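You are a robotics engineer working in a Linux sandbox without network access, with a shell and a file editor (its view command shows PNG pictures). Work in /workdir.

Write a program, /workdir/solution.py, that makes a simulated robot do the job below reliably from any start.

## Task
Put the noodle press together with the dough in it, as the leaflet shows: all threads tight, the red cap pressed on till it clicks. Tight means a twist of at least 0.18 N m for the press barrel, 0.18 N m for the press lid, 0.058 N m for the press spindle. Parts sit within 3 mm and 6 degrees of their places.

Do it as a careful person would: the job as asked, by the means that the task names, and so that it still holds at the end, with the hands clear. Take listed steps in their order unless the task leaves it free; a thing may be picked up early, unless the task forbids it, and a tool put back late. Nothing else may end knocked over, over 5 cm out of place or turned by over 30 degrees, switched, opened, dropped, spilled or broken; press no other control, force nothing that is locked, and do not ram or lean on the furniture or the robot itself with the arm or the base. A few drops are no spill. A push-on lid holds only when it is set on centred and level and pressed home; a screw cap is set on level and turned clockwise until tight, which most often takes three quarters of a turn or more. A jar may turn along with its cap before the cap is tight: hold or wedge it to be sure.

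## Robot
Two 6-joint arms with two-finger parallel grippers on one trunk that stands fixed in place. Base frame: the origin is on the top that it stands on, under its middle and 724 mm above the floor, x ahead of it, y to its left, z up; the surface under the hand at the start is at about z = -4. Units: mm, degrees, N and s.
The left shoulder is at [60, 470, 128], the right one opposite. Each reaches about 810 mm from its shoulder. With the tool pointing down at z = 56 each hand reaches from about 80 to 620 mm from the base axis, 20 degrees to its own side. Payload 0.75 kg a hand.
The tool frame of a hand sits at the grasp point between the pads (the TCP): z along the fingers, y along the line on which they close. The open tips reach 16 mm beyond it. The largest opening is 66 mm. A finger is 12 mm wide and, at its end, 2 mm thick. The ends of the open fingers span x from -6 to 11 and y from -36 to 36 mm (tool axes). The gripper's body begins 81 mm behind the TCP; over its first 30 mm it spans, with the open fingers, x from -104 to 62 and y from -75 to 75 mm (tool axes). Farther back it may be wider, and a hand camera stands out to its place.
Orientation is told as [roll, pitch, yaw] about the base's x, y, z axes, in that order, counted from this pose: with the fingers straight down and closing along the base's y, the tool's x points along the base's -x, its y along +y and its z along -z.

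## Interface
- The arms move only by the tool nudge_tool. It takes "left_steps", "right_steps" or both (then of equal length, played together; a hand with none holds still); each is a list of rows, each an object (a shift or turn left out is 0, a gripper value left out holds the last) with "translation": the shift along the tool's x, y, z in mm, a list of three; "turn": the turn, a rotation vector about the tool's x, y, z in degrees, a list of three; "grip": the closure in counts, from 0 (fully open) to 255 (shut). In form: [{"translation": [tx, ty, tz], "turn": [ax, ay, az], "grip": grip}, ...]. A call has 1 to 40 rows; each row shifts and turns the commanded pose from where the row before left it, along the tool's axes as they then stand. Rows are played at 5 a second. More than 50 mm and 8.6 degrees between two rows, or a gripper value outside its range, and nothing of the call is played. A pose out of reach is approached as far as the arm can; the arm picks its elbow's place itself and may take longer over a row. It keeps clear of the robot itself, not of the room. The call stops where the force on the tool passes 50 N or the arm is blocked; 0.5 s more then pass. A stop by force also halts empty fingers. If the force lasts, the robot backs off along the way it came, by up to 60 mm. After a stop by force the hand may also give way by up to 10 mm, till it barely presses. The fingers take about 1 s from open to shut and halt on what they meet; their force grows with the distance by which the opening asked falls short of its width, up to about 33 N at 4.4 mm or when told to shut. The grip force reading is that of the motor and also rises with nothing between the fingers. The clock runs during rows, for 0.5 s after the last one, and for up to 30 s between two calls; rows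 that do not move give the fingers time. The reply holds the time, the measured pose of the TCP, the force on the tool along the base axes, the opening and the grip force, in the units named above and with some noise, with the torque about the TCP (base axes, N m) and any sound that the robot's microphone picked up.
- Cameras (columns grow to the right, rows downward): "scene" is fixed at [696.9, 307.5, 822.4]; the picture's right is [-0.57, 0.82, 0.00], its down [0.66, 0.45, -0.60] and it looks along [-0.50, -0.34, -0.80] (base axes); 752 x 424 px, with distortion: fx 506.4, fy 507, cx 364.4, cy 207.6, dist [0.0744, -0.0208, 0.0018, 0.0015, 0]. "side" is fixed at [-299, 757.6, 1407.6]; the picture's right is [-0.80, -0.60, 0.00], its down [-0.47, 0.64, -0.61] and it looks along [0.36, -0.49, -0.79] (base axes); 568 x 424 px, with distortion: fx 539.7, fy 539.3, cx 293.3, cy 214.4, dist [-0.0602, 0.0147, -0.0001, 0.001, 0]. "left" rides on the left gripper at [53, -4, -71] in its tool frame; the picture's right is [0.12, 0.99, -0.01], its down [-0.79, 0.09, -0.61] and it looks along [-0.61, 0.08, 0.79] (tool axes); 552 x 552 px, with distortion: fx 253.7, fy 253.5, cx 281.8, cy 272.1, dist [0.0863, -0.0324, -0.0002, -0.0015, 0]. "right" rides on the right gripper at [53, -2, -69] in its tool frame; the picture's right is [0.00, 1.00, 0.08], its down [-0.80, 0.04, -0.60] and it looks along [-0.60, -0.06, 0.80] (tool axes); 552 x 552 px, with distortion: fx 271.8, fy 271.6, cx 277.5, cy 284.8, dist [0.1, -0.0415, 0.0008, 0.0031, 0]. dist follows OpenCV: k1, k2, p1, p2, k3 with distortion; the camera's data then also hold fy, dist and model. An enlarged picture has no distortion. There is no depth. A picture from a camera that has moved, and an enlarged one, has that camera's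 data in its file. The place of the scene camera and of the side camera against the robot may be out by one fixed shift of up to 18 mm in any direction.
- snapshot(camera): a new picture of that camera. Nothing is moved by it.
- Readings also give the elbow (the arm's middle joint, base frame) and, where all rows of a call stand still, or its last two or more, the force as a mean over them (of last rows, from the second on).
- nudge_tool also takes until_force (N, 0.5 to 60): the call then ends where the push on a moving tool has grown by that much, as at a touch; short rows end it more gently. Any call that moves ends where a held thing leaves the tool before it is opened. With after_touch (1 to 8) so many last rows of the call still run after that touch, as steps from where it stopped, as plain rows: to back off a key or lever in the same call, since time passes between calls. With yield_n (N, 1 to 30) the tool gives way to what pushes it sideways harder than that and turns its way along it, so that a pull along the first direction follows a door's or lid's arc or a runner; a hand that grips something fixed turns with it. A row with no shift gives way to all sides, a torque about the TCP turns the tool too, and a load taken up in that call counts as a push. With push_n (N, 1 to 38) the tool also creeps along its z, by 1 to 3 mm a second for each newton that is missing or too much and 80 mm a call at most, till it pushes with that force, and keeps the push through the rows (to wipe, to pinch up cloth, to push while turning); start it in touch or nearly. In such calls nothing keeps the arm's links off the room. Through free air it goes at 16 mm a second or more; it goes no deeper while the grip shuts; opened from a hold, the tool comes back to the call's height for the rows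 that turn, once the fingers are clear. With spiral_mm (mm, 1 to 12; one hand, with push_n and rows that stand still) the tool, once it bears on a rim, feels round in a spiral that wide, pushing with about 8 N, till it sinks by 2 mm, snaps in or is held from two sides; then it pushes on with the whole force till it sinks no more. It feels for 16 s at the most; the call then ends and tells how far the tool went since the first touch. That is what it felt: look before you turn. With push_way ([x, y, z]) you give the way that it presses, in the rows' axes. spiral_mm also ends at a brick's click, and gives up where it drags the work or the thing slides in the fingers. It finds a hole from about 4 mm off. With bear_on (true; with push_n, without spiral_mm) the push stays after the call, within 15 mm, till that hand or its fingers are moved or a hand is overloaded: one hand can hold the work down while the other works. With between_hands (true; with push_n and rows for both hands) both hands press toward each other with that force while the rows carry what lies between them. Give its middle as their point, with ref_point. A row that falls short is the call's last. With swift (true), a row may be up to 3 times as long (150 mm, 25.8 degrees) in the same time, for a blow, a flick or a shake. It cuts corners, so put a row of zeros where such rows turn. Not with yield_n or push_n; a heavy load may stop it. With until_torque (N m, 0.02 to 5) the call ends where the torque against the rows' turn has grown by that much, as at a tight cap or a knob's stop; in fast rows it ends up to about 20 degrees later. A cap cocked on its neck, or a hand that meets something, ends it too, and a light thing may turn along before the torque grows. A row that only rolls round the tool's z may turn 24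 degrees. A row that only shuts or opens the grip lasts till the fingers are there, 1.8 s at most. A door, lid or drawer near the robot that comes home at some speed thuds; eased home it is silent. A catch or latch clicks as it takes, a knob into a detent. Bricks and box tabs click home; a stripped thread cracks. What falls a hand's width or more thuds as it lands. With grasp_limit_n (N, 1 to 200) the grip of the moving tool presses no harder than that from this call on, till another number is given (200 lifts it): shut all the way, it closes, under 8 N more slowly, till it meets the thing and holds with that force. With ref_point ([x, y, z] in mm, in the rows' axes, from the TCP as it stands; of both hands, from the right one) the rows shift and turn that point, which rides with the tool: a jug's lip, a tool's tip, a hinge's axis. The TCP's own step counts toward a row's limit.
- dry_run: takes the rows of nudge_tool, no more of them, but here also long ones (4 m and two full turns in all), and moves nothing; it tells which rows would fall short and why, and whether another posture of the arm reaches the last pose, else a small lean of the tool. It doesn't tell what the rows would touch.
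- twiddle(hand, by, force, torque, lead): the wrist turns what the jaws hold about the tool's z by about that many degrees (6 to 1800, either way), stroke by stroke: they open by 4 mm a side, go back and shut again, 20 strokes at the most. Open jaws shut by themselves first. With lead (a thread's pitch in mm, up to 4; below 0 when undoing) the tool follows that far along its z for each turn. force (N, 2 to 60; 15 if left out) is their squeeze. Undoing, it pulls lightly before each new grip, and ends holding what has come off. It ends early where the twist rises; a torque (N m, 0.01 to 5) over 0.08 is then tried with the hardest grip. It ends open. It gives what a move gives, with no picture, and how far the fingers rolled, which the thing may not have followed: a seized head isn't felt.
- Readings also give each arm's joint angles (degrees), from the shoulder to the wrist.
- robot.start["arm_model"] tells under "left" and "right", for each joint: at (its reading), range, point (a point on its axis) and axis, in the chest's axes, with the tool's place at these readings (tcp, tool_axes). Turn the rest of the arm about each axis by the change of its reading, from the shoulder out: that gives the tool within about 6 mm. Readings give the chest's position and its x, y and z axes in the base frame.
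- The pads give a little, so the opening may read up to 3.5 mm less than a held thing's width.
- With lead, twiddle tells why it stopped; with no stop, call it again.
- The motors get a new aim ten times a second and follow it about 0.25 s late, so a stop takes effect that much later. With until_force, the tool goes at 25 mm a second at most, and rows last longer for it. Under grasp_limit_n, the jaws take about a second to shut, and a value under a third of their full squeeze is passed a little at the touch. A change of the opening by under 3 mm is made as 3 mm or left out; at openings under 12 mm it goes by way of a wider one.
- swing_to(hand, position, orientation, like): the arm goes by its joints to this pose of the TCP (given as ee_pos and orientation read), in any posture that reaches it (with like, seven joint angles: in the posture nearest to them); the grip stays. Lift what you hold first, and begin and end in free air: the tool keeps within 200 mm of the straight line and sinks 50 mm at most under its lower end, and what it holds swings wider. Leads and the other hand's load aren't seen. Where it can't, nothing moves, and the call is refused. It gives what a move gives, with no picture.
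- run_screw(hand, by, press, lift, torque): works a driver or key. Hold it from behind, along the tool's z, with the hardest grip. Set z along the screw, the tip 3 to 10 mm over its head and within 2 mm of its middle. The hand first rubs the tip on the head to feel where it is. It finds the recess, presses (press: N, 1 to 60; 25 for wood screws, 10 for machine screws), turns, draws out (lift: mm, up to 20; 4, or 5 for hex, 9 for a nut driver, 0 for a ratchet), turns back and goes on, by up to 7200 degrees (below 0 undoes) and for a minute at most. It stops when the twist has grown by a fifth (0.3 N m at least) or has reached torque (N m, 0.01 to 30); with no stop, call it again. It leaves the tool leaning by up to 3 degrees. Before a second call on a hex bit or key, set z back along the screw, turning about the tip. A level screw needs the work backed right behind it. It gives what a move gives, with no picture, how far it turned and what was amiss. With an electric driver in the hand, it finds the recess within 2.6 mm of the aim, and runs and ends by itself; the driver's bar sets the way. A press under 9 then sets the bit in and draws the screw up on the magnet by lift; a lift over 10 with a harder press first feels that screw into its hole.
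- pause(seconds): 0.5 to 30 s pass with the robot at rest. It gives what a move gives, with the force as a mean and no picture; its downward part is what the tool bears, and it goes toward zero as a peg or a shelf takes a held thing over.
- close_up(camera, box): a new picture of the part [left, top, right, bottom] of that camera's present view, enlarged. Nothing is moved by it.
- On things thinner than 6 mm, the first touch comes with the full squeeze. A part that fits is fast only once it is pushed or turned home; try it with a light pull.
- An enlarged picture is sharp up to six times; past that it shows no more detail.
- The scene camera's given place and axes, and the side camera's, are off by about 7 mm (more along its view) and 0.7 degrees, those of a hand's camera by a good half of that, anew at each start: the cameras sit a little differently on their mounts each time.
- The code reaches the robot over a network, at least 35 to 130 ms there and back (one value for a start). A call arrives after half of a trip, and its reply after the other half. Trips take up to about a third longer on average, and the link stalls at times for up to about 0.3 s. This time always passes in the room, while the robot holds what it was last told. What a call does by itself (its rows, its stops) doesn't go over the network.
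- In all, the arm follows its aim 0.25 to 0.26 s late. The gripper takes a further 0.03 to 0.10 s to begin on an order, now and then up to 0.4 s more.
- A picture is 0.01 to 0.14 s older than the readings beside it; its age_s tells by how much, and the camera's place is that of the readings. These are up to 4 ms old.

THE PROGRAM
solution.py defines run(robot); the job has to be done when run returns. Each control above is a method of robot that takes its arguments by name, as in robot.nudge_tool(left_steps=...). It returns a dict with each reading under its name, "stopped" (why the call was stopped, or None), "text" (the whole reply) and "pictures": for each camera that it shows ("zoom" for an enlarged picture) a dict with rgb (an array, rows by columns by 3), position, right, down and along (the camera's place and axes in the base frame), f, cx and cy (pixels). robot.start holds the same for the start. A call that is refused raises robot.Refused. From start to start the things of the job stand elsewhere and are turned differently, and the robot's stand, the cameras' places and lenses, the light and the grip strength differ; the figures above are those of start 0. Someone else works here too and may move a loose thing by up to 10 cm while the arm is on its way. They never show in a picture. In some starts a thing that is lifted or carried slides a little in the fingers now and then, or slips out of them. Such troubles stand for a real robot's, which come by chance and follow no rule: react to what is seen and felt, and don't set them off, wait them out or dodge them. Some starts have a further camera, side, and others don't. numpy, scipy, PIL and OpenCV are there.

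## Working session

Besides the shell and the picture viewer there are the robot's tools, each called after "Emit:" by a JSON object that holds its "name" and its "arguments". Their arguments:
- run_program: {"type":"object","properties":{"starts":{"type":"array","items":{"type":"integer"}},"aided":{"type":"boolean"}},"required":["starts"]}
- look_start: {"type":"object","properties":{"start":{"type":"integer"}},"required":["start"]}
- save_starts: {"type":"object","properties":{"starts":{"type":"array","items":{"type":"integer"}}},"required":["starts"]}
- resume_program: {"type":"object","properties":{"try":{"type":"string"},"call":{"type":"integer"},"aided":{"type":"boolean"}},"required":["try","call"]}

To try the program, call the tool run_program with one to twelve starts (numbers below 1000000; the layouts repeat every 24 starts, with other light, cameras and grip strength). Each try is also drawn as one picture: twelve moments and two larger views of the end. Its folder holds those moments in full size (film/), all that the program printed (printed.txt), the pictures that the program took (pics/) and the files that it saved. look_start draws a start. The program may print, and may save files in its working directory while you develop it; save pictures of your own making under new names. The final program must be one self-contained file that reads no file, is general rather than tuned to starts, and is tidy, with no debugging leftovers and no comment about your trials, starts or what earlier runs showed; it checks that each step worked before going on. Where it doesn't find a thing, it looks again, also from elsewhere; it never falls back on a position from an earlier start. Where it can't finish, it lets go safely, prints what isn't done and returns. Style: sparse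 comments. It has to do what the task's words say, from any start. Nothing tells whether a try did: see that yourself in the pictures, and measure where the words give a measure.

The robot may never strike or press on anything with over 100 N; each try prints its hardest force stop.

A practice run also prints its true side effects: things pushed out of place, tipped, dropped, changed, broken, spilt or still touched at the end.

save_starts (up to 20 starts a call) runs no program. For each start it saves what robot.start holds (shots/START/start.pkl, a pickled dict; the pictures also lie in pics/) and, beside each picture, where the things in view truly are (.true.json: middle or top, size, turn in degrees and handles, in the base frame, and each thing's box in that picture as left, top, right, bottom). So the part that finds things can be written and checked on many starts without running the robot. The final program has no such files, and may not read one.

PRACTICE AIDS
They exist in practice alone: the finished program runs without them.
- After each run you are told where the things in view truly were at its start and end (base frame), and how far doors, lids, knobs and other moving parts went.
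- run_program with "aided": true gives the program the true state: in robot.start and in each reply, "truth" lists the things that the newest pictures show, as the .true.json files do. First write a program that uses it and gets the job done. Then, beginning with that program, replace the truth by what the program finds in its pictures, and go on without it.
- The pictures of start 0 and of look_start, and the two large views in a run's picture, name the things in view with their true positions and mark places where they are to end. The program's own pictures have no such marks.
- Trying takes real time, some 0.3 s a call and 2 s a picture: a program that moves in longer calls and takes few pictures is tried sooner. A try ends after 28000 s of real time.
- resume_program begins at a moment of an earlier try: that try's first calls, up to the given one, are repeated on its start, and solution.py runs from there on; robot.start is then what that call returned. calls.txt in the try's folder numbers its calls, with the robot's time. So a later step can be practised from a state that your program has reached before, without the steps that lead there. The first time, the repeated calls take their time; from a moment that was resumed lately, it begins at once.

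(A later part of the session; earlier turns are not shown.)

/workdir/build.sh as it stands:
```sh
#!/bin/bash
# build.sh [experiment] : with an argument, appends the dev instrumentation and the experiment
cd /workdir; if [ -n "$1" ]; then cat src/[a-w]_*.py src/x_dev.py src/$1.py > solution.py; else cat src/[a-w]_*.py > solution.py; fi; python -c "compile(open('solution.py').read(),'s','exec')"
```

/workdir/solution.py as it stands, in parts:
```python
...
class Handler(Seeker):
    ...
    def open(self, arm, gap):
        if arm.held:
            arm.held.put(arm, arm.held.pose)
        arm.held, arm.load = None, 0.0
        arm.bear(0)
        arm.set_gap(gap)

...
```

```bash
cd /workdir && cat src/k_plan.py src/l_press.py src/m_job.py
```

```text
# ---------------------------------------------------------------- making room

# The width of each part where it is taken when it lies, and the heights along its axis that will do.
WAISTS = {"die": (45.8, 5), "barrel": (54, 50, 60, 72), "dough": (39, 25), "piston": (45.8, 6), "lid": (62, 8),
          "spindle": (21.8, 61), "cap": (20, 6)}


class Planner(Handler):
    """Chooses a site where the right hand reaches the press's top, and brings the parts within that hand's reach."""

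    site = None

    def spots(self, inset, near, far):
        spots = carry(self.board, block(np.arange(-170, 171, 10), np.arange(-410, 411, 10), [self.level]))
        reach = apart(spots, self.right.shoulder)
        return spots[(self.inset(spots) > inset) & (reach > near) & (reach < far)]

    def berth(self, part):
        """How far from the press's axis the part has to be for the hand to get at it."""
        return {self.cap: 150, self.spindle: 125, self.handle: 125}.get(part, 112)

    def beside_track(self, points, sites):
        """How far the points stay from the stand's rim as it slides to each of the sites."""
        start = self.stand.pose[:2, 3]
        points, way = points[:, :2] - start, sites[..., None, :2] - start
        share = np.clip((points * way).sum(-1) / np.maximum((way ** 2).sum(-1), 1), 0, 1)
        return np.where(share > 0, apart(points, share[..., None] * way) - self.stand.radius * self.scale, math.inf)

    def leeway(self, part, sites):
        points = self.cloud(part)
        nearest = np.minimum(apart(sites[..., None, :], points) - self.stand.radius * self.scale,
                             self.beside_track(points, sites)).min(-1)
        return np.minimum(apart(sites, self.middle(part)) - self.berth(part), nearest - 14)

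    def choose_site(self):
        sites = self.spots(76 * self.scale, 330, 456)
        marks = -0.2 * sites[:, 1] - 0.3 * np.maximum(apart(sites, self.right.shoulder) - 430, 0)
        for points in self.fixtures:
            marks += 30 * np.minimum(self.beside_track(points, sites).min(-1) - 5, 0)
        for part in self.others(*self.press):
            leeway = self.leeway(part, sites)
            marks += np.minimum(leeway, 20) / 2 - (leeway < 6) * (500 if part in (self.spindle, self.handle) else 100)
        self.site = sites[np.argmax(marks)]

    def free_spots(self, part):
        """Marks and places for standing the part, first those where the right hand can take it."""
        radius = part.radius * self.scale
        spots = self.spots(radius + 10, 280, 900)
        reach = apart(spots, self.right.shoulder)
        room = np.minimum(15 + apart(spots, self.site) - max(self.berth(part), radius + 90),
                          self.beside_track(spots, self.site) - radius).clip(max=55)
        for points in [self.cloud(other) for other in self.others(part)] + self.fixtures:
            room = np.minimum(room, apart(spots[:, None], points).min(1) - radius)
        marks = (room + np.minimum(self.inset(spots) - radius, 40)) / 5 - 0.008 * apart(spots, self.middle(part))
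        marks -= np.clip(0.06 * (reach - 480), 0, 8 if tilt_of(part.pose) > 30 else 30)
        found = []
        for k in np.argsort(-marks):
            if room[k] > 22:
                found.append((marks[k], spots[k]))
                room[apart(spots, spots[k]) < 28] = 0
        return found

    def handlings(self, part):
        """Worths, holds, and the tilts at which to leave the part; one handling turns it by a right angle at most."""
        tilt = tilt_of(part.pose)
        if tilt < 30:
            return [(-0.25 * abs(lean), Hold(part.tips + abs(lean) / 20, part.width, lean), 0)
                    for lean in (-45, -32, -20, 20, 32, 45)] + [(0, self.usual_hold(part), 0)]
        width, *heights = WAISTS.get(part.name, (0,))
        return [(-0.7 * end - 0.15 * abs(lean - 30 * (end < tilt)) - 0.2 * (height - heights[0]),
                 Hold(height, width, way * (tilt - lean), min(10, width / 5, height / 2)), end)
                for height in heights for lean in (-15, 0, 12, 22, 31, 39, 48) for way in (-1, 1)
                for end in (max(0, tilt - 87) if height < 40 or tilt > 100 else 0, tilt)]

    def best_place(self, arm, part, hold, tilt, spots, least=-1000.0):
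        best = least, None
        for worth, spot in spots:
            if worth + EASIEST - 3 > best[0] and apart(spot, arm.shoulder) < 600 + 3 * abs(abs(hold.tilt) - tilt):
                ease, pose = self.placing(arm, part, hold, spot, tilt)
                if ease > 1:
                    later = self.placing(self.right, part, self.usual_hold(part), spot, 0)[0] if tilt < 30 else 20
                    worth -= 30 / max(later - 1, 1) + 0.05 * max(apart(spot, arm.shoulder) - 560, 0)
                    best = best_of([best, (worth + ease, pose)])
        return best

    def plan(self, part, spots):
        """The best arm, hold and new pose for moving the part to one of the spots."""
        options, best = [], (-1000.0,)
        for arm, (worth, hold, tilt) in itertools.product(self.arms, self.handlings(part)):
            hands = [self.hand_at(self.rest(part, each), hold) for each in (tilt_of(self.resting(part)), tilt)]
            if all(carry(h, PALM)[:, 2].min() > 10 and carry(h, finger_cloud(0))[:, 2].min() > 1 for h in hands):
                ease = self.grasps(arm, part, hold)[0]
                options += [(worth + ease - 30 / ease, arm, hold, tilt)] if ease > 0.5 else []
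        for worth, arm, hold, tilt in sorted(options, key=lambda option: -option[0]):
            mark, pose = self.best_place(arm, part, hold, tilt, spots, best[0] - worth + 2)
            if pose is not None:
                best = worth + mark, arm, hold, pose
        return best[1:]

    def move(self, part, inspected=False):
        """Move the part to a free spot or, if a neighbour hems it in, move that."""
        for thing in [part] * (part is not self.stand) + self.neighbours(part, 130) * inspected:
            plan = self.plan(thing, [(worth, spot) for worth, spot in self.free_spots(thing)
                                     if thing is part or apart(spot, self.middle(part)) > 135])
            if plan:
                arm, hold, pose = plan
                self.take(arm, thing, hold)
                return self.set_down(arm, pose)
        if inspected:
            raise Trouble(f"there is no way to move the {part.name}")
        self.inspect(part)
        self.move(part, inspected=True)

    def put_away(self, arm):
        spots = [(worth, spot) for worth, spot in self.free_spots(arm.held) if apart(spot, self.middle(arm.held)) > 70]
        for tilt in (0, max(0, abs(self.hold.tilt) - 38)):
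            pose = self.best_place(arm, arm.held, self.hold, tilt, spots)[1]
            if pose is not None:
                return self.set_down(arm, pose)
        raise Trouble(f"there is no room to set the {arm.held.name} down")

    def bring(self, part):
        """Move the part till it stands upright where the right hand can take it."""
        for _ in range(6):
            if tilt_of(part.pose) < 30 and self.grasps(self.right, part, self.usual_hold(part))[0] > 2:
                return
            self.move(part)
        raise Trouble(f"the {part.name} could not be brought within reach")

    def track(self, arm, hand):
        """The poses of a hand that draws the stand to its site without rolling the wrist."""
        start = self.stand.pose[:3, 3]
        return [shift(*spot) @ turn(Z, heading(spot - arm.shoulder) - heading(start - arm.shoulder)) @ shift(*-start)
                @ hand for spot in np.linspace(start, [*self.site[:2], start[2]], 12)]

    def slide_stand(self):
        """The stand is too heavy to carry, so it is drawn over the board, as far as one hand can take it."""
        options = []
        for arm, (worth, hold, _) in itertools.product(self.arms, self.handlings(self.stand)):
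            hand = self.hand_at(self.grasp_frame(self.stand), hold, self.grasps(arm, self.stand, hold)[1])
            ease = np.minimum.accumulate(self.ease(arm, self.stand, hold, self.track(arm, hand)))
            steps = int((ease > 1).sum())
            options.append((30 * steps + worth + ease[steps - 1], arm, hold, steps))
        _, arm, hold, steps = best_of(options)
        if steps < 3:
            return self.move(self.stand)
        self.grasp(arm, self.stand, hold)
        arm.follow([arm.joints_for(pose) for pose in self.track(arm, arm.tool)[:steps]], 7, free=False)
        self.let_go(arm, WIDEST)
        self.check_press(arm)

    def place_stand(self):
        """Stand the barrel up before it can roll, clear the way, and bring the stand to its site."""
        for _ in range(12):
            self.choose_site()
            fixed = min(self.leeway(part, self.middle(self.stand)) for part in (self.spindle, self.handle))
            if 300 < apart(self.middle(self.stand), self.right.shoulder) < 468 and (
                    fixed > -5 or apart(self.middle(self.stand), self.site) < 20):
                self.site = self.stand.pose[:3, 3]
            crowding = [part for part in self.others(*self.press, self.spindle, self.handle)
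                        if self.leeway(part, self.site) < 0]
            if lying(self.barrel.pose) and not self.barrel.lost:
                self.move(self.barrel)
            elif crowding:
                self.move(crowding[0])
            elif apart(self.stand.pose[:3, 3], self.site) > 1:
                self.slide_stand()
            else:
                return
        raise Trouble("there is no room to build the press")


# ---------------------------------------------------------------- fitting parts to the press

FIRST_ROLL, LAST_ROLL = -160.0, 160.0


class Assembler(Planner):
    """Fits parts to the press with the right hand."""

    def rolled(self, pose, roll):
        """The turn about the vertical that gives the tool at this pose this roll of the wrist."""
        return heading(pose[:3, 3] - self.right.shoulder) + 180 - roll - heading(pose[:3, 0])

    def carrying(self, height, roll):
        """The tool's pose that puts the held part on the press's axis at this height."""
        pose, grip = self.stand.pose @ shift(z=height * self.scale), inv(self.right.held.pose) @ self.right.tool
        return pose @ turn(Z, self.rolled(frame(pose @ grip, pose[:3, 3]), roll)) @ grip

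    def offset(self, part):
        """How far the part is from the press's axis, and how far above its seat."""
        x, y, z = carry(inv(self.stand.pose), part.pose[:3, 3])
        return math.hypot(x, y), z - part.seat * self.scale

    def engaged(self, part):
        """Whether the part may have caught on the press, so that lifting it would lift the press."""
        across, above = self.offset(part)
        catches = part.twist or part is self.cap
        return catches and across < 25 and above < (part.entry - part.seat) * self.scale - 2

    def offer(self, roll, across):
        """Bring the held part to just above where it enters the press."""
        arm, part = self.right, self.right.held
        self.travel(arm, arm.joints_for(self.carrying(part.entry + 22, roll) @ shift(x=-12 - part.width / 3), 0))
        self.check_held(arm)
        self.check_press(self.right)
        if part is self.handle:
            pose = self.carrying(part.entry, roll) @ inv(arm.tool) @ part.pose
            roll += wrapped(heading(pose[:3, 0]) - heading(self.spindle.pose[:3, 0]), 90)
        for attempt in range(1, 5):
            arm.glide(self.carrying(part.entry + 14, roll))
            arm.settle(self.carrying(part.entry + 4, roll), (inv(arm.tool) @ part.pose)[:3, 3], across, 2)
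            if self.locate_press(arm, 2) and self.measure_held(arm) and self.offset(part)[0] < across + 0.3 * attempt:
                return roll
        raise Trouble(f"the {part.name} could not be lined up")

    def insert(self, part):
        arm, roll = self.right, FIRST_ROLL if part.twist else 115 * (part is self.handle)
        if part is self.cap:
            arm.clicked = False
            roll = np.clip(wrapped(180 + wrapped(self.rolled(self.handle.pose, 90), 180)), -155, 155)
        roll = self.offer(roll, {self.dough: 0.9, self.handle: 0.5, self.cap: 0.5}.get(part, 0.7))
        tips = carry(inv(part.pose) @ arm.tool, TIP)[2] / self.scale
        height = {self.dough: part.entry - tips + 4, self.die: part.seat - 1, self.handle: part.seat - 2,
                  self.spindle: part.entry - 8, self.cap: part.entry - 4}.get(part, part.seat + 3)
        arm.glide(self.carrying(height, roll), 3, free=False)
        if part.twist:
            return self.first_stroke()
        if part is self.dough and self.offset(part)[0] > 0.5:
            arm.glide(self.carrying(height + 9, roll), 6, free=False)
            arm.settle(self.carrying(height, roll), (inv(arm.tool) @ part.pose)[:3, 3], 0.5, 2)
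        if part is self.cap:
            self.press_home(30)
        self.let_go(arm, {self.piston: arm.gap + 7, self.dough: WIDEST}.get(part, self.opening(self.hold)))
        if part in (self.dough, self.cap):
            part.put(arm, self.stand.pose @ shift(z=part.seat * self.scale))

    def press_home(self, most):
        for force in range(6, most + 1, 4):
            self.right.bear(force)
            if self.right.clicked:
                return self.right.bear(force + 3)

    def push_cap(self):
        """Press on the cap's dome with both fingertips, which cannot slide off as a grip can."""
        arm = self.right
        goal = self.hand_at(self.stand.pose, Hold(self.cap.seat + self.cap.height, 0, aside=3.7))
        goal = goal @ turn(Z, -self.rolled(goal, math.degrees(arm.q[5])))
        arm.glide(shift(z=18) @ goal)
        arm.set_gap(6)
        arm.settle(shift(z=5) @ goal, TIP, 0.8, 2)
        arm.glide(shift(z=-2) @ goal, 3, free=False)
        self.press_home(66)
        arm.bear(0)
        arm.glide(shift(z=25) @ goal, 8)
        arm.set_gap(36)
        if not arm.clicked:
            raise Trouble("the cap did not click")

    def look_on_press(self, part):
        """Come over the press and see whether the part is on it."""
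        arm, seat = self.right, self.stand.pose @ shift(z=part.seat * self.scale)
        pose = self.hand_at(self.stand.pose, Hold(max(part.seat + part.height, part.entry) + 30, 0))
        self.park(self.left)
        self.travel(arm, arm.joints_for(pose @ turn(Z, -self.rolled(pose, 0)), 0))
        self.check_press(self.right)
        if part.lost:
            part.put(arm, seat)
            part.lost = part.fallen = False
        if self.on_press(part) and not self.locate(arm, part, 15):
            part.lost = part.fallen = True

    def seated(self, part, slack=2):
        """Whether the part is seen in its place; the camera judges less well along its line of sight."""
        self.check_press(self.right)
        if not self.locate(self.right, part, 8):
            part.lost = part.fallen = True
            raise Trouble(f"the {part.name} is not on the press")
        miss = self.middle(part) - self.middle(part, self.stand.pose @ shift(z=part.seat * self.scale))
        ray = unit(self.middle(part) - self.right.camera[:3, 3])
        slack += 2.5 * (part is self.dough)
        return length(np.cross(miss, ray)) < slack and abs(miss @ ray) < 7 and tilt_of(part.pose) < 5

    def join(self, part):
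        self.press.append(part)
        part.attach(self.stand, shift(z=part.seat * self.scale)
                    @ turn(Z, heading((inv(self.stand.pose) @ part.pose)[:3, 0])))

    def roll_to(self, roll, pace, **options):
        """Roll the wrist by pace degrees a row; true if the twist stopped it."""
        aim = self.right.aim
        rows = 1 + int(abs(roll - math.degrees(aim[5])) / pace)
        return self.twist(np.linspace(aim, np.r_[aim[:5], math.radians(roll)], rows + 1)[1:], **options)

    def twist(self, aims, **options):
        try:
            self.right.steer(aims, still=0, **options)
        except Trouble:
            if "torque" not in self.right.reply["stopped"]:
                raise
            return True
        return False

    def first_stroke(self):
        """Turn the held part about its own axis, however it sits in the fingers, till its thread has taken."""
        arm, part = self.right, self.right.held
        height = part.seat + self.offset(part)[1] / self.scale
        path = np.array([arm.joints_for(self.carrying(height, roll), math.radians(roll))
                         for roll in np.linspace(FIRST_ROLL, LAST_ROLL, 40)])
        arm.bear(5)
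        self.twist(path[1:] - path[0] + arm.aim, until_torque=0.1)

    def regrip(self, part, roll, tips, width):
        arm = self.right
        self.open(arm, width * self.scale + 16)
        self.roll_to(roll, 23)
        if not self.locate(arm, part, 5):
            raise Trouble(f"the {part.name} is not on the press")
        goal = self.hand_at(self.resting(part), Hold(tips, width, aside=0))
        goal = goal @ turn(Z, -self.rolled(goal, roll))
        miss = arm.miss(goal, TIP)
        if length(miss[:2]) > 1.0 or abs(miss[2]) > 2 or length(miss[3:5]) > 0.015:
            arm.glide(shift(z=9 - min(miss[2], 0)) @ goal, 6)
            arm.settle(goal, TIP, 1.0, 1.5)
        self.shut(arm, part, width)
        part.put(arm, part.pose, held=True)

    def screw(self, part):
        """Turn the part down, stroke by stroke; gives the torque reading of turning it freely."""
        arm, readings = self.right, [0.13]
        for stroke in range(8):
            self.regrip(part, FIRST_ROLL, part.tips, part.width)
            arm.bear(5)
            if self.roll_to(LAST_ROLL, 15 if stroke < 2 else 8, until_torque=0.035 + part.twist / 3):
                break
            readings.append(arm.reply["right_moment"][2])
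        return np.median(readings)

    def tighten(self, part, free):
        """Turn on in small steps, pressing down so that the stand stays, till the twist is well over that asked."""
        arm = self.right
        tips, width = (3, 62) if part is self.lid else (part.tips, part.width)
        for push in (5, 8, 3) if part is self.spindle else (11, 17, 7):
            self.regrip(part, np.clip(math.degrees(arm.q[5]), FIRST_ROLL, 120), tips, width)
            arm.bear(push)
            twists = [0.0]
            while len(twists) < 24 and np.mean(twists[-2:]) < 0.13 + 1.2 * part.twist:
                self.roll_to(math.degrees(arm.aim[5]) + 1.2, 3)
                twists.append(arm.reply["right_moment"][2] - free)
            if np.convolve(twists, [0.5, 0.5]).max() > 0.085 + part.twist:
                return self.let_go(arm, width * self.scale + 16)
        raise Trouble(f"the {part.name} is not tight")


# ---------------------------------------------------------------- the job

class Job(Assembler):
    def prepare(self):
        for arm in self.arms:
            if arm.mount is arm.given_mount and not any(calibrate_mount(arm, roll) for roll in (0, 50, 100)):
                raise Trouble(f"the {arm.name} camera does not show its fingers clearly")
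        for _ in range(3):
            self.survey(with_board=True)
            rough = [arm for arm in self.arms if self.calibration.count(arm) < 4]
            if not rough:
                break
            for arm in rough:
                self.orbit(arm)
        self.need(*self.parts)
        self.fixtures = [carry(self.spindle.pose, ring(40, 0, 12)), carry(self.handle.pose, ring(50, 0, 12))]

    def need(self, *parts):
        for part in parts:
            if part.lost:
                raise Trouble(f"the {part.name} was not found")

    def fit(self, part):
        if len(self.press) == 1 and not self.on_press(part):
            self.need(self.stand)
            self.place_stand()
        if part.lost or self.stand.lost or self.on_press(part):
            self.look_on_press(part)
        self.need(part)
        if not self.on_press(part) or not (part.twist or self.seated(part, 4 if part is self.cap else 2)):
            if not self.on_press(part):
                self.bring(part)
            self.take(self.right, part, self.usual_hold(part))
            self.insert(part)
        if part.twist:
            self.tighten(part, self.screw(part))
        if part is self.cap and not self.right.clicked and self.seated(part, 4):
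            self.push_cap()
        if not self.seated(part):
            raise Trouble(f"the {part.name} is not in its place")
        self.join(part)

    def come_clear(self):
        """Set down what is held and lift both hands away."""
        for arm in sorted(self.arms, key=lambda a: a.tool[2, 3]):
            part = arm.held
            if part and self.engaged(part):
                self.open(arm, max(part.width + 16, arm.gap + 12))
            elif part and not self.still_holds(arm):
                self.open(arm, self.opening(self.hold))
                part.put(arm, shift(z=self.level - self.cloud(part)[:, 2].min()) @ part.pose)
                part.lost = part.fallen = True
            elif part:
                arm.bear(0)
            else:
                self.open(arm, arm.gap + 12)
            hand = self.hand_cloud(arm)
            arm.follow([self.raised(arm, arm.q, hand, min(carry(arm.tool, hand)[:, 2].min() + 45, 290))], 8)
            if arm.held:
                self.put_away(arm)
            self.park(arm)

    def persist(self, step, *parts):
        for attempt in range(10):
            try:
                if attempt:
                    self.come_clear()
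                    self.survey()
                return step(*parts)
            except (Trouble, ValueError) as trouble:
                print("Setback:", trouble)
        raise Trouble("too many setbacks")


def run(robot):
    job = Job(robot)
    try:
        job.persist(job.prepare)
        for part in job.parts[1:]:
            job.persist(job.fit, part)
        print("The noodle press is assembled.")
    except Trouble:
        print("Not done:", ", ".join(part.name for part in job.parts if part not in job.press), "not fitted.")
    try:
        job.come_clear()
    except Trouble as trouble:
        print("The hands may not be clear:", trouble)
```

```bash
cd /workdir && ls runs | tail -12; for d in runs/032_*; do echo == $d; grep "TT dough\|SEAT dough" $d/log.txt | cut -c1-170 | head -12; done; python tools/rs.py 032 | cut -c1-200
```

```text
031_start112
031_start113
031_start91
031_start97
032_start115
032_start116
032_start117
032_start118
032_start119
032_start120
032_start121
032_start122
== runs/032_start115
[281]   SEAT dough [-2.28 -1.79  0.26] across 2.73 along -1.00 tilt 0.0
[282]   TT dough off [-2. -2.] tilt 0 dz -0.8 stand [387.0, -152.0, 39.0] 81.0
[286]   SEAT dough [-2.32 -1.74  0.26] across 2.74 along -0.99 tilt 0.0
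[287]   TT dough off [-2. -2.] tilt 0 dz -0.8 stand [387.0, -152.0, 39.0] 81.0
[291]   SEAT dough [-2.32 -1.75  0.2 ] across 2.76 along -0.94 tilt 0.0
[292]   TT dough off [-2. -2.] tilt 0 dz -0.8 stand [387.0, -152.0, 39.0] 81.0
[296]   SEAT dough [-2.38 -1.75  0.28] across 2.79 along -1.02 tilt 0.0
[297]   TT dough off [-2. -2.] tilt 0 dz -0.8 stand [387.0, -152.0, 39.0] 81.0
[301]  SEAT dough [-2.19 -1.69 -0.04] across 2.68 along -0.67 tilt 0.0
[302]  TT dough off [-2. -2.] tilt 0 dz -0.8 stand [387.0, -152.0, 39.0] 81.0
[303]  TT dough off [-2. -2.] tilt 0 dz -0.8 stand [387.0, -152.0, 39.0] 81.0
[348]  TT dough off [-2. -2.] tilt 0 dz -0.8 stand [387.0, -152.0, 39.0] 81.0
== runs/032_start116
[267]   SEAT dough [-0.34 -3.31 -0.41] across 3.34 along -0.28 tilt 0.0
[268]   TT dough off [-1. -3.] tilt 0 dz -0.0 stand [200.0, -101.0, 40.0] -70.0
[272]   SEAT dough [-0.4  -3.38 -0.43] across 3.42 along -0.28 tilt 0.0
[273]   TT dough off [-1. -3.] tilt 0 dz -0.0 stand [200.0, -101.0, 40.0] -70.0
[277]   SEAT dough [-0.44 -3.28 -0.45] across 3.33 along -0.25 tilt 0.0
[278]   TT dough off [-1. -3.] tilt 0 dz -0.0 stand [200.0, -101.0, 40.0] -70.0
[282]   SEAT dough [-0.37 -3.42 -0.36] across 3.44 along -0.35 tilt 0.0
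[283]   TT dough off [-1. -3.] tilt 0 dz -0.0 stand [200.0, -101.0, 40.0] -70.0
[287]  SEAT dough [-0.42 -3.49 -0.17] across 3.47 along -0.56 tilt 0.0
[288]  TT dough off [-1. -3.] tilt 0 dz -0.0 stand [200.0, -101.0, 40.0] -70.0
[289]  TT dough off [-1. -3.] tilt 0 dz -0.0 stand [200.0, -101.0, 40.0] -70.0
[330]  TT dough off [-1. -3.] tilt 0 dz -0.0 stand [200.0, -101.0, 40.0] -70.0
== runs/032_start117
[313]   SEAT dough [-1.82 -1.99 -0.  ] across 2.62 along -0.65 tilt 0.0
[314]   TT dough off [-2. -2.] tilt 0 dz 0.1 stand [234.0, -72.0, 41.0] 23.0
[318]   SEAT dough [-1.85 -2.1   0.03] across 2.71 along -0.71 tilt 0.0
[319]   TT dough off [-2. -2.] tilt 0 dz 0.1 stand [234.0, -72.0, 41.0] 23.0
[323]   SEAT dough [-1.93 -2.04  0.04] across 2.72 along -0.71 tilt 0.0
[324]   TT dough off [-2. -2.] tilt 0 dz 0.1 stand [234.0, -72.0, 41.0] 23.0
[328]   SEAT dough [-1.8  -2.14  0.05] across 2.70 along -0.73 tilt 0.0
[329]   TT dough off [-2. -2.] tilt 0 dz 0.1 stand [234.0, -72.0, 41.0] 23.0
[333]  SEAT dough [-1.88 -1.91  0.01] across 2.60 along -0.65 tilt 0.0
[334]  TT dough off [-2. -2.] tilt 0 dz 0.1 stand [234.0, -72.0, 41.0] 23.0
[335]  TT dough off [-2. -2.] tilt 0 dz 0.1 stand [234.0, -72.0, 41.0] 23.0
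[378]  TT dough off [-2. -2.] tilt 0 dz 0.1 stand [234.0, -72.0, 41.0] 23.0
== runs/032_start118
[266]   SEAT dough [-3.34  0.64 -0.1 ] across 3.38 along -0.31 tilt 0.0
[267]   TT dough off [-4.  0.] tilt 0 dz 0.3 stand [314.0, -111.0, 42.0] -83.0
[271]   SEAT dough [-3.36  0.61 -0.13] across 3.40 along -0.29 tilt 0.0
[272]   TT dough off [-4.  0.] tilt 0 dz 0.3 stand [314.0, -111.0, 42.0] -83.0
[276]   SEAT dough [-3.35  0.66 -0.16] across 3.41 along -0.25 tilt 0.0
[277]   TT dough off [-4.  0.] tilt 0 dz 0.3 stand [314.0, -111.0, 42.0] -83.0
[281]   SEAT dough [-3.34  0.74 -0.19] across 3.42 along -0.20 tilt 0.0
[282]   TT dough off [-4.  0.] tilt 0 dz 0.3 stand [314.0, -111.0, 42.0] -83.0
[286]  SEAT dough [-3.35  0.55  0.06] across 3.36 along -0.49 tilt 0.0
[287]  TT dough off [-4.  0.] tilt 0 dz 0.3 stand [314.0, -111.0, 42.0] -83.0
[288]  TT dough off [-4.  0.] tilt 0 dz 0.3 stand [314.0, -111.0, 42.0] -83.0
[311]  TT dough off [-3.  0.] tilt 0 dz 0.3 stand [314.0, -111.0, 42.0] -83.0
== runs/032_start119
[377]   SEAT dough [-1.4  -3.24  0.05] across 3.44 along -0.80 tilt 0.0
[378]   TT dough off [-1. -3.] tilt 0 dz -0.3 stand [314.0, -141.0, 37.0] 78.0
[382]   SEAT dough [-1.37 -3.12  0.06] across 3.32 along -0.78 tilt 0.0
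[383]   TT dough off [-1. -3.] tilt 0 dz -0.3 stand [314.0, -141.0, 37.0] 78.0
[387]   SEAT dough [-1.54 -3.23  0.04] across 3.49 along -0.81 tilt 0.0
[388]   TT dough off [-1. -3.] tilt 0 dz -0.3 stand [314.0, -141.0, 37.0] 78.0
[392]   SEAT dough [-1.42 -3.2   0.01] across 3.42 along -0.75 tilt 0.0
[393]   TT dough off [-1. -3.] tilt 0 dz -0.3 stand [314.0, -141.0, 37.0] 78.0
[397]  SEAT dough [-1.44 -3.14 -0.04] across 3.38 along -0.69 tilt 0.0
[398]  TT dough off [-1. -3.] tilt 0 dz -0.3 stand [314.0, -141.0, 37.0] 78.0
[399]  TT dough off [-1. -3.] tilt 0 dz -0.3 stand [314.0, -141.0, 37.0] 78.0
[442]  TT dough off [-1. -3.] tilt 0 dz -0.3 stand [314.0, -141.0, 37.0] 78.0
== runs/032_start120
[264]   SEAT dough [-0.68 -2.31  0.33] across 2.27 along -0.87 tilt 0.0
[265]   TT dough off [ 0. -2.] tilt 0 dz -0.2 stand [359.0, -123.0, 42.0] -14.0
[269]   SEAT dough [-0.74 -2.25  0.29] across 2.23 along -0.83 tilt 0.0
[270]   TT dough off [ 0. -2.] tilt 0 dz -0.2 stand [359.0, -123.0, 42.0] -14.0
[274]   SEAT dough [-0.75 -2.34  0.35] across 2.32 along -0.90 tilt 0.0
[275]   TT dough off [ 0. -2.] tilt 0 dz -0.2 stand [359.0, -123.0, 42.0] -14.0
[279]   SEAT dough [-0.72 -2.31  0.31] across 2.29 along -0.85 tilt 0.0
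[280]   TT dough off [ 0. -2.] tilt 0 dz -0.2 stand [359.0, -123.0, 42.0] -14.0
[284]  SEAT dough [-0.59 -2.28  0.04] across 2.29 along -0.56 tilt 0.0
[285]  TT dough off [ 0. -2.] tilt 0 dz -0.2 stand [359.0, -123.0, 42.0] -14.0
[286]  TT dough off [ 0. -2.] tilt 0 dz -0.2 stand [359.0, -123.0, 42.0] -14.0
[329]  TT dough off [ 0. -2.] tilt 0 dz -0.2 stand [359.0, -123.0, 42.0] -14.0
== runs/032_start121
[321]   SEAT dough [-3.55 -0.69  0.03] across 3.49 along -0.96 tilt 0.0
[322]   TT dough off [-3. -1.] tilt 0 dz 0.1 stand [403.0, -189.0, 38.0] -58.0
[326]   SEAT dough [-3.62 -0.57  0.04] across 3.53 along -0.97 tilt 0.0
[327]   TT dough off [-3. -1.] tilt 0 dz 0.1 stand [403.0, -189.0, 38.0] -58.0
[331]   SEAT dough [-3.47 -0.55  0.05] across 3.39 along -0.94 tilt 0.0
[332]   TT dough off [-3. -1.] tilt 0 dz 0.1 stand [403.0, -189.0, 38.0] -58.0
[336]   SEAT dough [-3.54 -0.51  0.03] across 3.46 along -0.93 tilt 0.0
[337]   TT dough off [-3. -1.] tilt 0 dz 0.1 stand [403.0, -189.0, 38.0] -58.0
[341]  SEAT dough [-3.61 -0.53  0.01] across 3.52 along -0.93 tilt 0.0
[342]  TT dough off [-3. -1.] tilt 0 dz 0.1 stand [403.0, -189.0, 38.0] -58.0
[343]  TT dough off [-3. -1.] tilt 0 dz 0.1 stand [403.0, -189.0, 38.0] -58.0
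[416]  TT dough off [-3. -1.] tilt 0 dz 0.1 stand [403.0, -189.0, 38.0] -58.0
== runs/032_start122
[312]   SEAT dough [ 0.   -2.46 -0.16] across 2.44 along -0.34 tilt 0.0
[313]   TT dough off [ 1. -2.] tilt 0 dz -0.7 stand [274.0, -95.0, 47.0] 4.0
[317]   SEAT dough [-0.02 -2.6  -0.17] across 2.58 along -0.36 tilt 0.0
[318]   TT dough off [ 1. -2.] tilt 0 dz -0.7 stand [274.0, -95.0, 47.0] 4.0
[322]   SEAT dough [-0.05 -2.62 -0.1 ] across 2.59 along -0.44 tilt 0.0
[323]   TT dough off [ 1. -2.] tilt 0 dz -0.7 stand [274.0, -95.0, 47.0] 4.0
[327]   SEAT dough [-0.11 -2.74 -0.12] across 2.71 along -0.45 tilt 0.0
[328]   TT dough off [ 1. -2.] tilt 0 dz -0.7 stand [274.0, -95.0, 47.0] 4.0
[332]  SEAT dough [-0.08 -2.57 -0.03] across 2.53 along -0.50 tilt 0.0
[333]  TT dough off [ 1. -2.] tilt 0 dz -0.7 stand [274.0, -95.0, 47.0] 4.0
[334]  TT dough off [ 1. -2.] tilt 0 dz -0.7 stand [274.0, -95.0, 47.0] 4.0
[382]  TT dough off [ 1. -3.] tilt 0 dz -0.7 stand [274.0, -95.0, 47.0] 4.0
== 115 (L19) OK 584 calls 1196.5 s
== 116 (L20) OK 561 calls 1194.6 s
    131 take right barrel | there is no room to take the barrel
== 117 (L21) OK 585 calls 1221.7 s
== 118 (L22) OK 542 calls 1192.8 s
    73 take left barrel | the barrel is not where it was
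== 119 (L23) OK 663 calls 1381.7 s
    107 take right barrel | the barrel is not where it was
    191 take right die | the die is not where it was
== 120 (L0) OK 587 calls 1246.4 s
== 121 (L1) OK 672 calls 1450.4 s
    129 set_down left die | row 7: the held thing left the tool
    193 take right barrel | row 7: the held thing left the tool
    348 take left piston | the piston is not where it was
== 122 (L2) OK 638 calls 1383.9 s
    149 take left barrel | the barrel is not where it was
```

```bash
cd /workdir && cat src/x15.py; cat tools/fin.py; ls runs/032_start116; ls runs/001* | head -30
```

```text
_carrying=Assembler.carrying; _offset=Assembler.offset; _letgo=Job.let_go
def let_go(w,a,g):
    p=a.held
    if p is w.dough and w.on_press(p):
        a.glide(shift(z=9)@a.tool,6); goal=shift(z=-9)@a.tool@shift(3.0,0,0); a.settle(goal,TIP,.6,2)
        _letgo(w,a,g); p.put(a,w.stand.pose@shift(z=80*w.scale))
        for k in range(4): w.seated(p); tr(w,p); a.robot.pause(seconds=30); a.robot.pause(seconds=30)
    else: _letgo(w,a,g)
Job.let_go=let_go
after(Job,'join',lambda w,p:w.dough in w.press and tr(w,w.dough))
"""fin.py RUN : true offsets at join, snap step"""
import sys,glob,re
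for d in sorted(glob.glob(f'/workdir/runs/{sys.argv[1]}*')):
    L=open(d+'/log.txt').read().split('\n'); out=[]; ph=0
    for l in L:
        m=re.search(r'TT (\w+) off \[ *(\S+) +(\S+?) *\] tilt (\S+) dz (\S+)',l)
        if m: out.append('%s %.1f/%s'%(m[1][:3],(float(m[2])**2+float(m[3])**2)**.5,m[5]))
        m=re.match(r'\[(\d+)\] +press_home (\d+)',l)
        if m: ph=int(m[1]); most=m[2]
        if 'heard: snap' in l or 'click' in l: out.append('SNAP(%s)@%dN'%(most,2+4*(int(l[1:l.index(']')])-ph)))
    print(d.split('start')[1],' '.join(out))
calls.txt
film
film.png
fits.pkl
log.txt
o0025.jpg
o0027.jpg
o0029.jpg
o0031.jpg
o0033.jpg
o0035.jpg
o0038.jpg
o0040.jpg
o0042.jpg
o0044.jpg
o0046.jpg
o0048.jpg
o0065.jpg
o0070.jpg
o0072.jpg
o0078.jpg
o0082.jpg
o0098.jpg
o0101.jpg
o0108.jpg
o0110.jpg
o0111.jpg
o0118.jpg
o0119.jpg
o0124.jpg
o0125.jpg
o0129.jpg
o0130.jpg
o0131.jpg
o0155.jpg
o0160.jpg
o0162.jpg
o0163.jpg
o0166.jpg
o0167.jpg
o0174.jpg
o0181.jpg
o0192.jpg
o0210.jpg
o0211.jpg
o0216.jpg
o0221.jpg
o0223.jpg
o0229.jpg
o0233.jpg
o0246.jpg
o0248.jpg
o0249.jpg
o0252.jpg
o0253.jpg
o0266.jpg
o0267.jpg
o0271.jpg
o0272.jpg
o0276.jpg
o0277.jpg
o0281.jpg
o0282.jpg
o0286.jpg
o0287.jpg
o0293.jpg
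o0298.jpg
o0300.jpg
o0306.jpg
o0310.jpg
o0315.jpg
o0317.jpg
o0318.jpg
o0321.jpg
o0322.jpg
o0327.jpg
o0328.jpg
o0333.jpg
o0338.jpg
o0341.jpg
o0342.jpg
o0351.jpg
o0352.jpg
o0359.jpg
o0370.jpg
o0377.jpg
o0396.jpg
o0397.jpg
o0402.jpg
o0409.jpg
o0411.jpg
o0412.jpg
o0417.jpg
o0418.jpg
o0425.jpg
o0436.jpg
o0443.jpg
o0451.jpg
o0458.jpg
o0468.jpg
o0469.jpg
o0474.jpg
o0476.jpg
o0481.jpg
o0483.jpg
o0484.jpg
o0491.jpg
o0492.jpg
o0497.jpg
o0498.jpg
o0504.jpg
o0511.jpg
o0513.jpg
o0519.jpg
o0523.jpg
o0528.jpg
o0530.jpg
o0531.jpg
o0538.jpg
o0539.jpg
o0550.jpg
o0551.jpg
pics
printed.txt
solution.py
state_barrel.pkl
state_cap.pkl
state_die.pkl
state_dough.pkl
state_handle.pkl
state_lid.pkl
state_piston.pkl
state_ready.pkl
state_spindle.pklls: cannot access 'runs/001*': No such file or directory
```

```bash
cd /workdir && mkdir -p bak/src5 && cp src/*.py bak/src5/ && ./build.sh && grep -c "truth\|open(" solution.py; grep -n "truth\|[^._]open(" solution.py
```

```text
6
1380:    def open(self, arm, gap):
```

Emit:
{"name": "run_program", "arguments": {"starts": [123,124,125,126,127,128,129,130]}}

```text
start 123: the program ran to its end; ended at 1140 s after 618 calls; force stops 0; side effects: none; picture: runs/033_start123/film.png
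truly, at the start (base frame, mm): noodle press stand middle [364.0, 4.0, 46.0], turned 34.0 degrees; brass noodle die middle [207.0, 118.0, 16.0], turned 77.0 degrees; noodle dough middle [399.0, 310.0, 35.0], turned 26.0 degrees; white piston middle [267.0, 185.0, 23.0], turned 135.0 degrees; black cross handle middle [290.0, -262.0, 25.0], turned 102.0 degrees; press barrel middle [353.0, 349.0, 38.0], turned 49.0 degrees; press lid middle [360.0, -131.0, 25.0], turned 38.0 degrees; press spindle middle [407.0, -297.0, 54.0], turned -46.0 degrees; red end cap middle [222.0, -344.0, 19.0], turned -173.0 degrees; beech board middle [317.0, -21.0, 16.0], turned -89.0 degrees; noodle press leaflet middle [610.0, -58.0, 132.0], turned -91.0 degrees
truly, at the end (base frame, mm): noodle press stand middle [247.0, -81.0, 46.0], turned 4.0 degrees; brass noodle die middle [247.0, -81.0, 82.0], turned 92.0 degrees; noodle dough middle [245.0, -81.0, 110.0], turned 11.0 degrees; white piston middle [246.0, -82.0, 146.0], turned 57.0 degrees; black cross handle middle [247.0, -81.0, 228.0], turned -57.0 degrees; press barrel middle [247.0, -81.0, 114.0], turned -130.0 degrees; press lid middle [247.0, -81.0, 162.0], turned 167.0 degrees; press spindle middle [247.0, -81.0, 202.0], turned 31.0 degrees; red end cap middle [247.0, -81.0, 243.0], turned 19.0 degrees; napkin middle [646.0, 415.0, 21.0], its own corners [[602.0, 300.0, 9.0], [639.0, 378.0, 0.0], [681.0, 505.0, 0.0], [595.0, 391.0, 26.0]], 17% lying open
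Setback: the right arm was stopped: stopped in row 6 (right hand): the held thing left the tool; the commanded pose is now the measured one
Setback: the right arm was stopped: stopped in row 8 (right hand): the held thing left the tool; the commanded pose is now the measured one
The noodle press is assembled.

start 124: the program ran to its end; ended at 981 s after 538 calls; force stops 0; side effects: none; picture: runs/033_start124/film.png
truly, at the start (base frame, mm): noodle press stand middle [323.0, 31.0, 40.0], turned 74.0 degrees; brass noodle die middle [186.0, 118.0, 10.0], turned -51.0 degrees; noodle dough middle [413.0, 292.0, 29.0], turned -147.0 degrees; white piston middle [206.0, 318.0, 18.0], turned 42.0 degrees; black cross handle middle [273.0, -245.0, 17.0], turned -49.0 degrees; press barrel middle [338.0, 305.0, 33.0], turned 108.0 degrees; press lid middle [372.0, -154.0, 20.0], turned 41.0 degrees; press spindle middle [395.0, -258.0, 48.0], turned 152.0 degrees; red end cap middle [163.0, -159.0, 13.0], turned -95.0 degrees; beech board middle [328.0, -2.0, 10.0], turned -93.0 degrees; noodle press leaflet middle [591.0, -29.0, 127.0], turned -93.0 degrees
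truly, at the end (base frame, mm): noodle press stand middle [248.0, -91.0, 40.0], turned 57.0 degrees; brass noodle die middle [248.0, -90.0, 76.0], turned -46.0 degrees; noodle dough middle [248.0, -89.0, 104.0], turned 171.0 degrees; white piston middle [248.0, -91.0, 139.0], turned 23.0 degrees; black cross handle middle [248.0, -91.0, 221.0], turned 150.0 degrees; press barrel middle [248.0, -91.0, 108.0], turned 136.0 degrees; press lid middle [248.0, -91.0, 155.0], turned 104.0 degrees; press spindle middle [248.0, -91.0, 194.0], turned 57.0 degrees; red end cap middle [248.0, -91.0, 236.0], turned 115.0 degrees; napkin middle [651.0, 433.0, 15.0], its own corners [[603.0, 319.0, 4.0], [643.0, 396.0, -5.0], [690.0, 522.0, -5.0], [599.0, 411.0, 20.0]], 17% lying open
The noodle press is assembled.

start 125: the program ran to its end; ended at 952 s after 516 calls; force stops 0; side effects: none; picture: runs/033_start125/film.png
truly, at the start (base frame, mm): noodle press stand middle [393.0, 1.0, 40.0], turned -79.0 degrees; brass noodle die middle [214.0, -124.0, 9.0], turned 89.0 degrees; noodle dough middle [416.0, 346.0, 28.0], turned 125.0 degrees; white piston middle [259.0, 249.0, 17.0], turned -70.0 degrees; black cross handle middle [302.0, -246.0, 18.0], turned 94.0 degrees; press barrel middle [377.0, 143.0, 32.0], turned -2.0 degrees; press lid middle [392.0, -120.0, 19.0], turned -51.0 degrees; press spindle middle [452.0, -257.0, 48.0], turned -107.0 degrees; red end cap middle [212.0, 135.0, 12.0], turned 149.0 degrees; beech board middle [360.0, -8.0, 9.0], turned -92.0 degrees; noodle press leaflet middle [631.0, -40.0, 126.0], turned -92.0 degrees; napkin middle [676.0, 433.0, 14.0], its own corners [[630.0, 318.0, 3.0], [668.0,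 396.0, -6.0], [713.0, 522.0, -6.0], [624.0, 410.0, 19.0]], 17% lying open
truly, at the end (base frame, mm): noodle press stand middle [367.0, -124.0, 40.0], turned -91.0 degrees; brass noodle die middle [367.0, -125.0, 76.0], turned 113.0 degrees; noodle dough middle [370.0, -126.0, 104.0], turned 48.0 degrees; white piston middle [367.0, -125.0, 140.0], turned -122.0 degrees; black cross handle middle [367.0, -124.0, 223.0], turned 122.0 degrees; press barrel middle [367.0, -124.0, 108.0], turned 135.0 degrees; press lid middle [367.0, -124.0, 156.0], turned 26.0 degrees; press spindle middle [367.0, -124.0, 196.0], turned 125.0 degrees; red end cap middle [367.0, -124.0, 238.0], turned -126.0 degrees; napkin middle [676.0, 433.0, 14.0], its own corners [[630.0, 318.0, 3.0], [668.0, 396.0, -6.0], [713.0, 522.0, -6.0], [624.0, 410.0, 19.0]], 17% lying open
The noodle press is assembled.

start 126: the program ran to its end; ended at 1424 s after 530 calls; force stops 0; side effects: np barrel on the floor; picture: runs/033_start126/film.png
truly, at the start (base frame, mm): noodle press stand middle [347.0, -27.0, 41.0], turned 34.0 degrees; brass noodle die middle [255.0, -188.0, 10.0], turned 24.0 degrees; noodle dough middle [446.0, 140.0, 29.0], turned 33.0 degrees; white piston middle [262.0, 179.0, 18.0], turned -106.0 degrees; black cross handle middle [301.0, -290.0, 17.0], turned 105.0 degrees; press barrel middle [357.0, 290.0, 33.0], turned -47.0 degrees; press lid middle [504.0, -286.0, 20.0], turned -17.0 degrees; press spindle middle [422.0, -294.0, 49.0], turned -74.0 degrees; red end cap middle [279.0, 91.0, 13.0], turned 135.0 degrees; beech board middle [352.0, -38.0, 10.0], turned -87.0 degrees; noodle press leaflet middle [617.0, -40.0, 126.0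], turned -87.0 degrees
truly, at the end (base frame, mm): noodle press stand middle [370.0, -150.0, 41.0], turned 22.0 degrees; brass noodle die middle [371.0, -150.0, 77.0], turned -89.0 degrees; noodle dough middle [445.0, 140.0, 29.0], turned 33.0 degrees; white piston middle [262.0, 179.0, 18.0], turned -106.0 degrees; black cross handle middle [301.0, -290.0, 17.0], turned 105.0 degrees; press barrel middle [571.0, 1676.0, -698.0], turned 21.0 degrees; press lid middle [504.0, -286.0, 20.0], turned -17.0 degrees; press spindle middle [422.0, -295.0, 49.0], turned -74.0 degrees; red end cap middle [279.0, 91.0, 13.0], turned 135.0 degrees; napkin middle [634.0, 425.0, 15.0], its own corners [[597.0, 307.0, 3.0], [630.0, 387.0, -6.0], [665.0, 517.0, -6.0], [585.0, 398.0, 20.0]], 17% lying open
Setback: the barrel is not where it was
Setback: the barrel was not found
Setback: the barrel was not found
Setback: the barrel was not found
Setback: the barrel was not found
Setback: the barrel was not found
Setback: the barrel was not found
Setback: the barrel was not found
Setback: the barrel was not found
Setback: the barrel was not found
Setback: the barrel was not found
Not done: barrel, dough, piston, lid, spindle, handle, cap not fitted.

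start 127: the program ran to its end; ended at 1055 s after 560 calls; force stops 0; side effects: none; picture: runs/033_start127/film.png
truly, at the start (base frame, mm): noodle press stand middle [371.0, -11.0, 38.0], turned 91.0 degrees; brass noodle die middle [287.0, 333.0, 8.0], turned 70.0 degrees; noodle dough middle [413.0, 119.0, 27.0], turned -15.0 degrees; white piston middle [177.0, 133.0, 15.0], turned 104.0 degrees; black cross handle middle [309.0, -241.0, 14.0], turned 115.0 degrees; press barrel middle [468.0, 332.0, 29.0], turned 76.0 degrees; press lid middle [368.0, -152.0, 17.0], turned 87.0 degrees; press spindle middle [394.0, -260.0, 46.0], turned 53.0 degrees; red end cap middle [230.0, 41.0, 11.0], turned -153.0 degrees; beech board middle [327.0, -3.0, 8.0], turned -89.0 degrees; noodle press leaflet middle [592.0, -10.0, 124.0], turned -89.0 degrees
truly, at the end (base frame, mm): noodle press stand middle [268.0, -76.0, 38.0], turned 74.0 degrees; brass noodle die middle [268.0, -76.0, 74.0], turned 51.0 degrees; noodle dough middle [267.0, -76.0, 102.0], turned 98.0 degrees; white piston middle [268.0, -77.0, 138.0], turned -132.0 degrees; black cross handle middle [268.0, -76.0, 221.0], turned -80.0 degrees; press barrel middle [268.0, -76.0, 107.0], turned -136.0 degrees; press lid middle [268.0, -76.0, 155.0], turned -115.0 degrees; press spindle middle [268.0, -76.0, 194.0], turned 98.0 degrees; red end cap middle [268.0, -76.0, 236.0], turned 176.0 degrees; napkin middle [619.0, 454.0, 13.0], its own corners [[579.0, 337.0, 1.0], [614.0, 417.0, -8.0], [651.0, 545.0, -8.0], [569.0, 428.0, 18.0]], 17% lying open
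Setback: the cap is not where it was
The noodle press is assembled.

start 128: the program ran to its end; ended at 976 s after 508 calls; force stops 0; side effects: none; picture: runs/033_start128/film.png
truly, at the start (base frame, mm): noodle press stand middle [323.0, -31.0, 40.0], turned -85.0 degrees; brass noodle die middle [172.0, 110.0, 9.0], turned -28.0 degrees; noodle dough middle [434.0, 264.0, 29.0], turned 49.0 degrees; white piston middle [245.0, 173.0, 17.0], turned 67.0 degrees; black cross handle middle [279.0, -274.0, 19.0], turned 93.0 degrees; press barrel middle [284.0, 322.0, 33.0], turned -25.0 degrees; press lid middle [348.0, -334.0, 19.0], turned 115.0 degrees; press spindle middle [405.0, -265.0, 49.0], turned -90.0 degrees; red end cap middle [214.0, -75.0, 12.0], turned 138.0 degrees; beech board middle [307.0, -30.0, 9.0], turned -87.0 degrees; noodle press leaflet middle [597.0, 33.0, 126.0], turned -85.0 degrees
truly, at the end (base frame, mm): noodle press stand middle [355.0, -130.0, 40.0], turned -98.0 degrees; brass noodle die middle [355.0, -130.0, 77.0], turned -14.0 degrees; noodle dough middle [355.0, -129.0, 106.0], turned 124.0 degrees; white piston middle [356.0, -129.0, 143.0], turned 15.0 degrees; black cross handle middle [355.0, -129.0, 228.0], turned 134.0 degrees; press barrel middle [355.0, -130.0, 111.0], turned 104.0 degrees; press lid middle [355.0, -130.0, 160.0], turned 13.0 degrees; press spindle middle [355.0, -130.0, 200.0], turned -43.0 degrees; red end cap middle [355.0, -130.0, 243.0], turned -156.0 degrees; napkin middle [603.0, 474.0, 14.0], its own corners [[568.0, 355.0, 2.0], [599.0, 436.0, -6.0], [632.0, 566.0, -6.0], [554.0, 446.0, 19.0]], 17% lying open
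Setback: the barrel is not where it was
The noodle press is assembled.

start 129: the program ran to its end; ended at 1000 s after 544 calls; force stops 0; side effects: none; picture: runs/033_start129/film.png
truly, at the start (base frame, mm): noodle press stand middle [397.0, -45.0, 46.0], turned -43.0 degrees; brass noodle die middle [202.0, 263.0, 15.0], turned -21.0 degrees; noodle dough middle [397.0, 318.0, 34.0], turned 41.0 degrees; white piston middle [202.0, 98.0, 23.0], turned 48.0 degrees; black cross handle middle [301.0, -297.0, 24.0], turned 89.0 degrees; press barrel middle [331.0, 238.0, 38.0], turned 65.0 degrees; press lid middle [435.0, -215.0, 25.0], turned -151.0 degrees; press spindle middle [445.0, -285.0, 54.0], turned 91.0 degrees; red end cap middle [220.0, -252.0, 18.0], turned -74.0 degrees; beech board middle [342.0, -54.0, 15.0], turned -86.0 degrees; noodle press leaflet middle [621.0, -53.0, 132.0], turned -88.0 degrees
truly, at the end (base frame, mm): noodle press stand middle [334.0, -131.0, 46.0], turned -48.0 degrees; brass noodle die middle [334.0, -131.0, 82.0], turned 25.0 degrees; noodle dough middle [335.0, -130.0, 111.0], turned -52.0 degrees; white piston middle [335.0, -131.0, 147.0], turned -4.0 degrees; black cross handle middle [334.0, -131.0, 231.0], turned -82.0 degrees; press barrel middle [334.0, -131.0, 115.0], turned -25.0 degrees; press lid middle [334.0, -131.0, 164.0], turned 127.0 degrees; press spindle middle [334.0, -131.0, 204.0], turned -173.0 degrees; red end cap middle [334.0, -131.0, 246.0], turned -6.0 degrees; napkin middle [643.0, 412.0, 20.0], its own corners [[605.0, 294.0, 8.0], [638.0, 375.0, -1.0], [674.0, 504.0, -1.0], [593.0, 385.0, 25.0]], 17% lying open
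The noodle press is assembled.

start 130: the program ran to its end; ended at 1323 s after 723 calls; force stops 0; side effects: none; picture: runs/033_start130/film.png
truly, at the start (base frame, mm): noodle press stand middle [285.0, 361.0, 41.0], turned -79.0 degrees; brass noodle die middle [180.0, 82.0, 10.0], turned -156.0 degrees; noodle dough middle [419.0, 208.0, 30.0], turned 0.0 degrees; white piston middle [156.0, 182.0, 18.0], turned 145.0 degrees; black cross handle middle [261.0, -224.0, 20.0], turned 77.0 degrees; press barrel middle [424.0, 352.0, 34.0], turned 159.0 degrees; press lid middle [395.0, -295.0, 20.0], turned 47.0 degrees; press spindle middle [370.0, -252.0, 50.0], turned 1.0 degrees; red end cap middle [202.0, -43.0, 13.0], turned 142.0 degrees; beech board middle [304.0, 17.0, 10.0], turned -94.0 degrees; noodle press leaflet middle [586.0, -24.0, 126.0], turned -92.0 degrees
truly, at the end (base frame, mm): noodle press stand middle [264.0, -71.0, 41.0], turned -132.0 degrees; brass noodle die middle [264.0, -70.0, 79.0], turned -143.0 degrees; noodle dough middle [265.0, -69.0, 108.0], turned -83.0 degrees; white piston middle [264.0, -71.0, 145.0], turned 91.0 degrees; black cross handle middle [264.0, -71.0, 231.0], turned 96.0 degrees; press barrel middle [264.0, -71.0, 113.0], turned 43.0 degrees; press lid middle [264.0, -71.0, 162.0], turned -117.0 degrees; press spindle middle [264.0, -71.0, 203.0], turned 5.0 degrees; red end cap middle [264.0, -71.0, 246.0], turned -98.0 degrees; napkin middle [644.0, 437.0, 14.0], its own corners [[597.0, 323.0, 3.0], [636.0, 400.0, -6.0], [682.0, 526.0, -6.0], [592.0, 415.0, 19.0]], 17% lying open
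Setback: the right arm was stopped: stopped in row 18 (right hand): the held thing left the tool; the commanded pose is now the measured one
Setback: the cap is not where it was
The noodle press is assembled.
```

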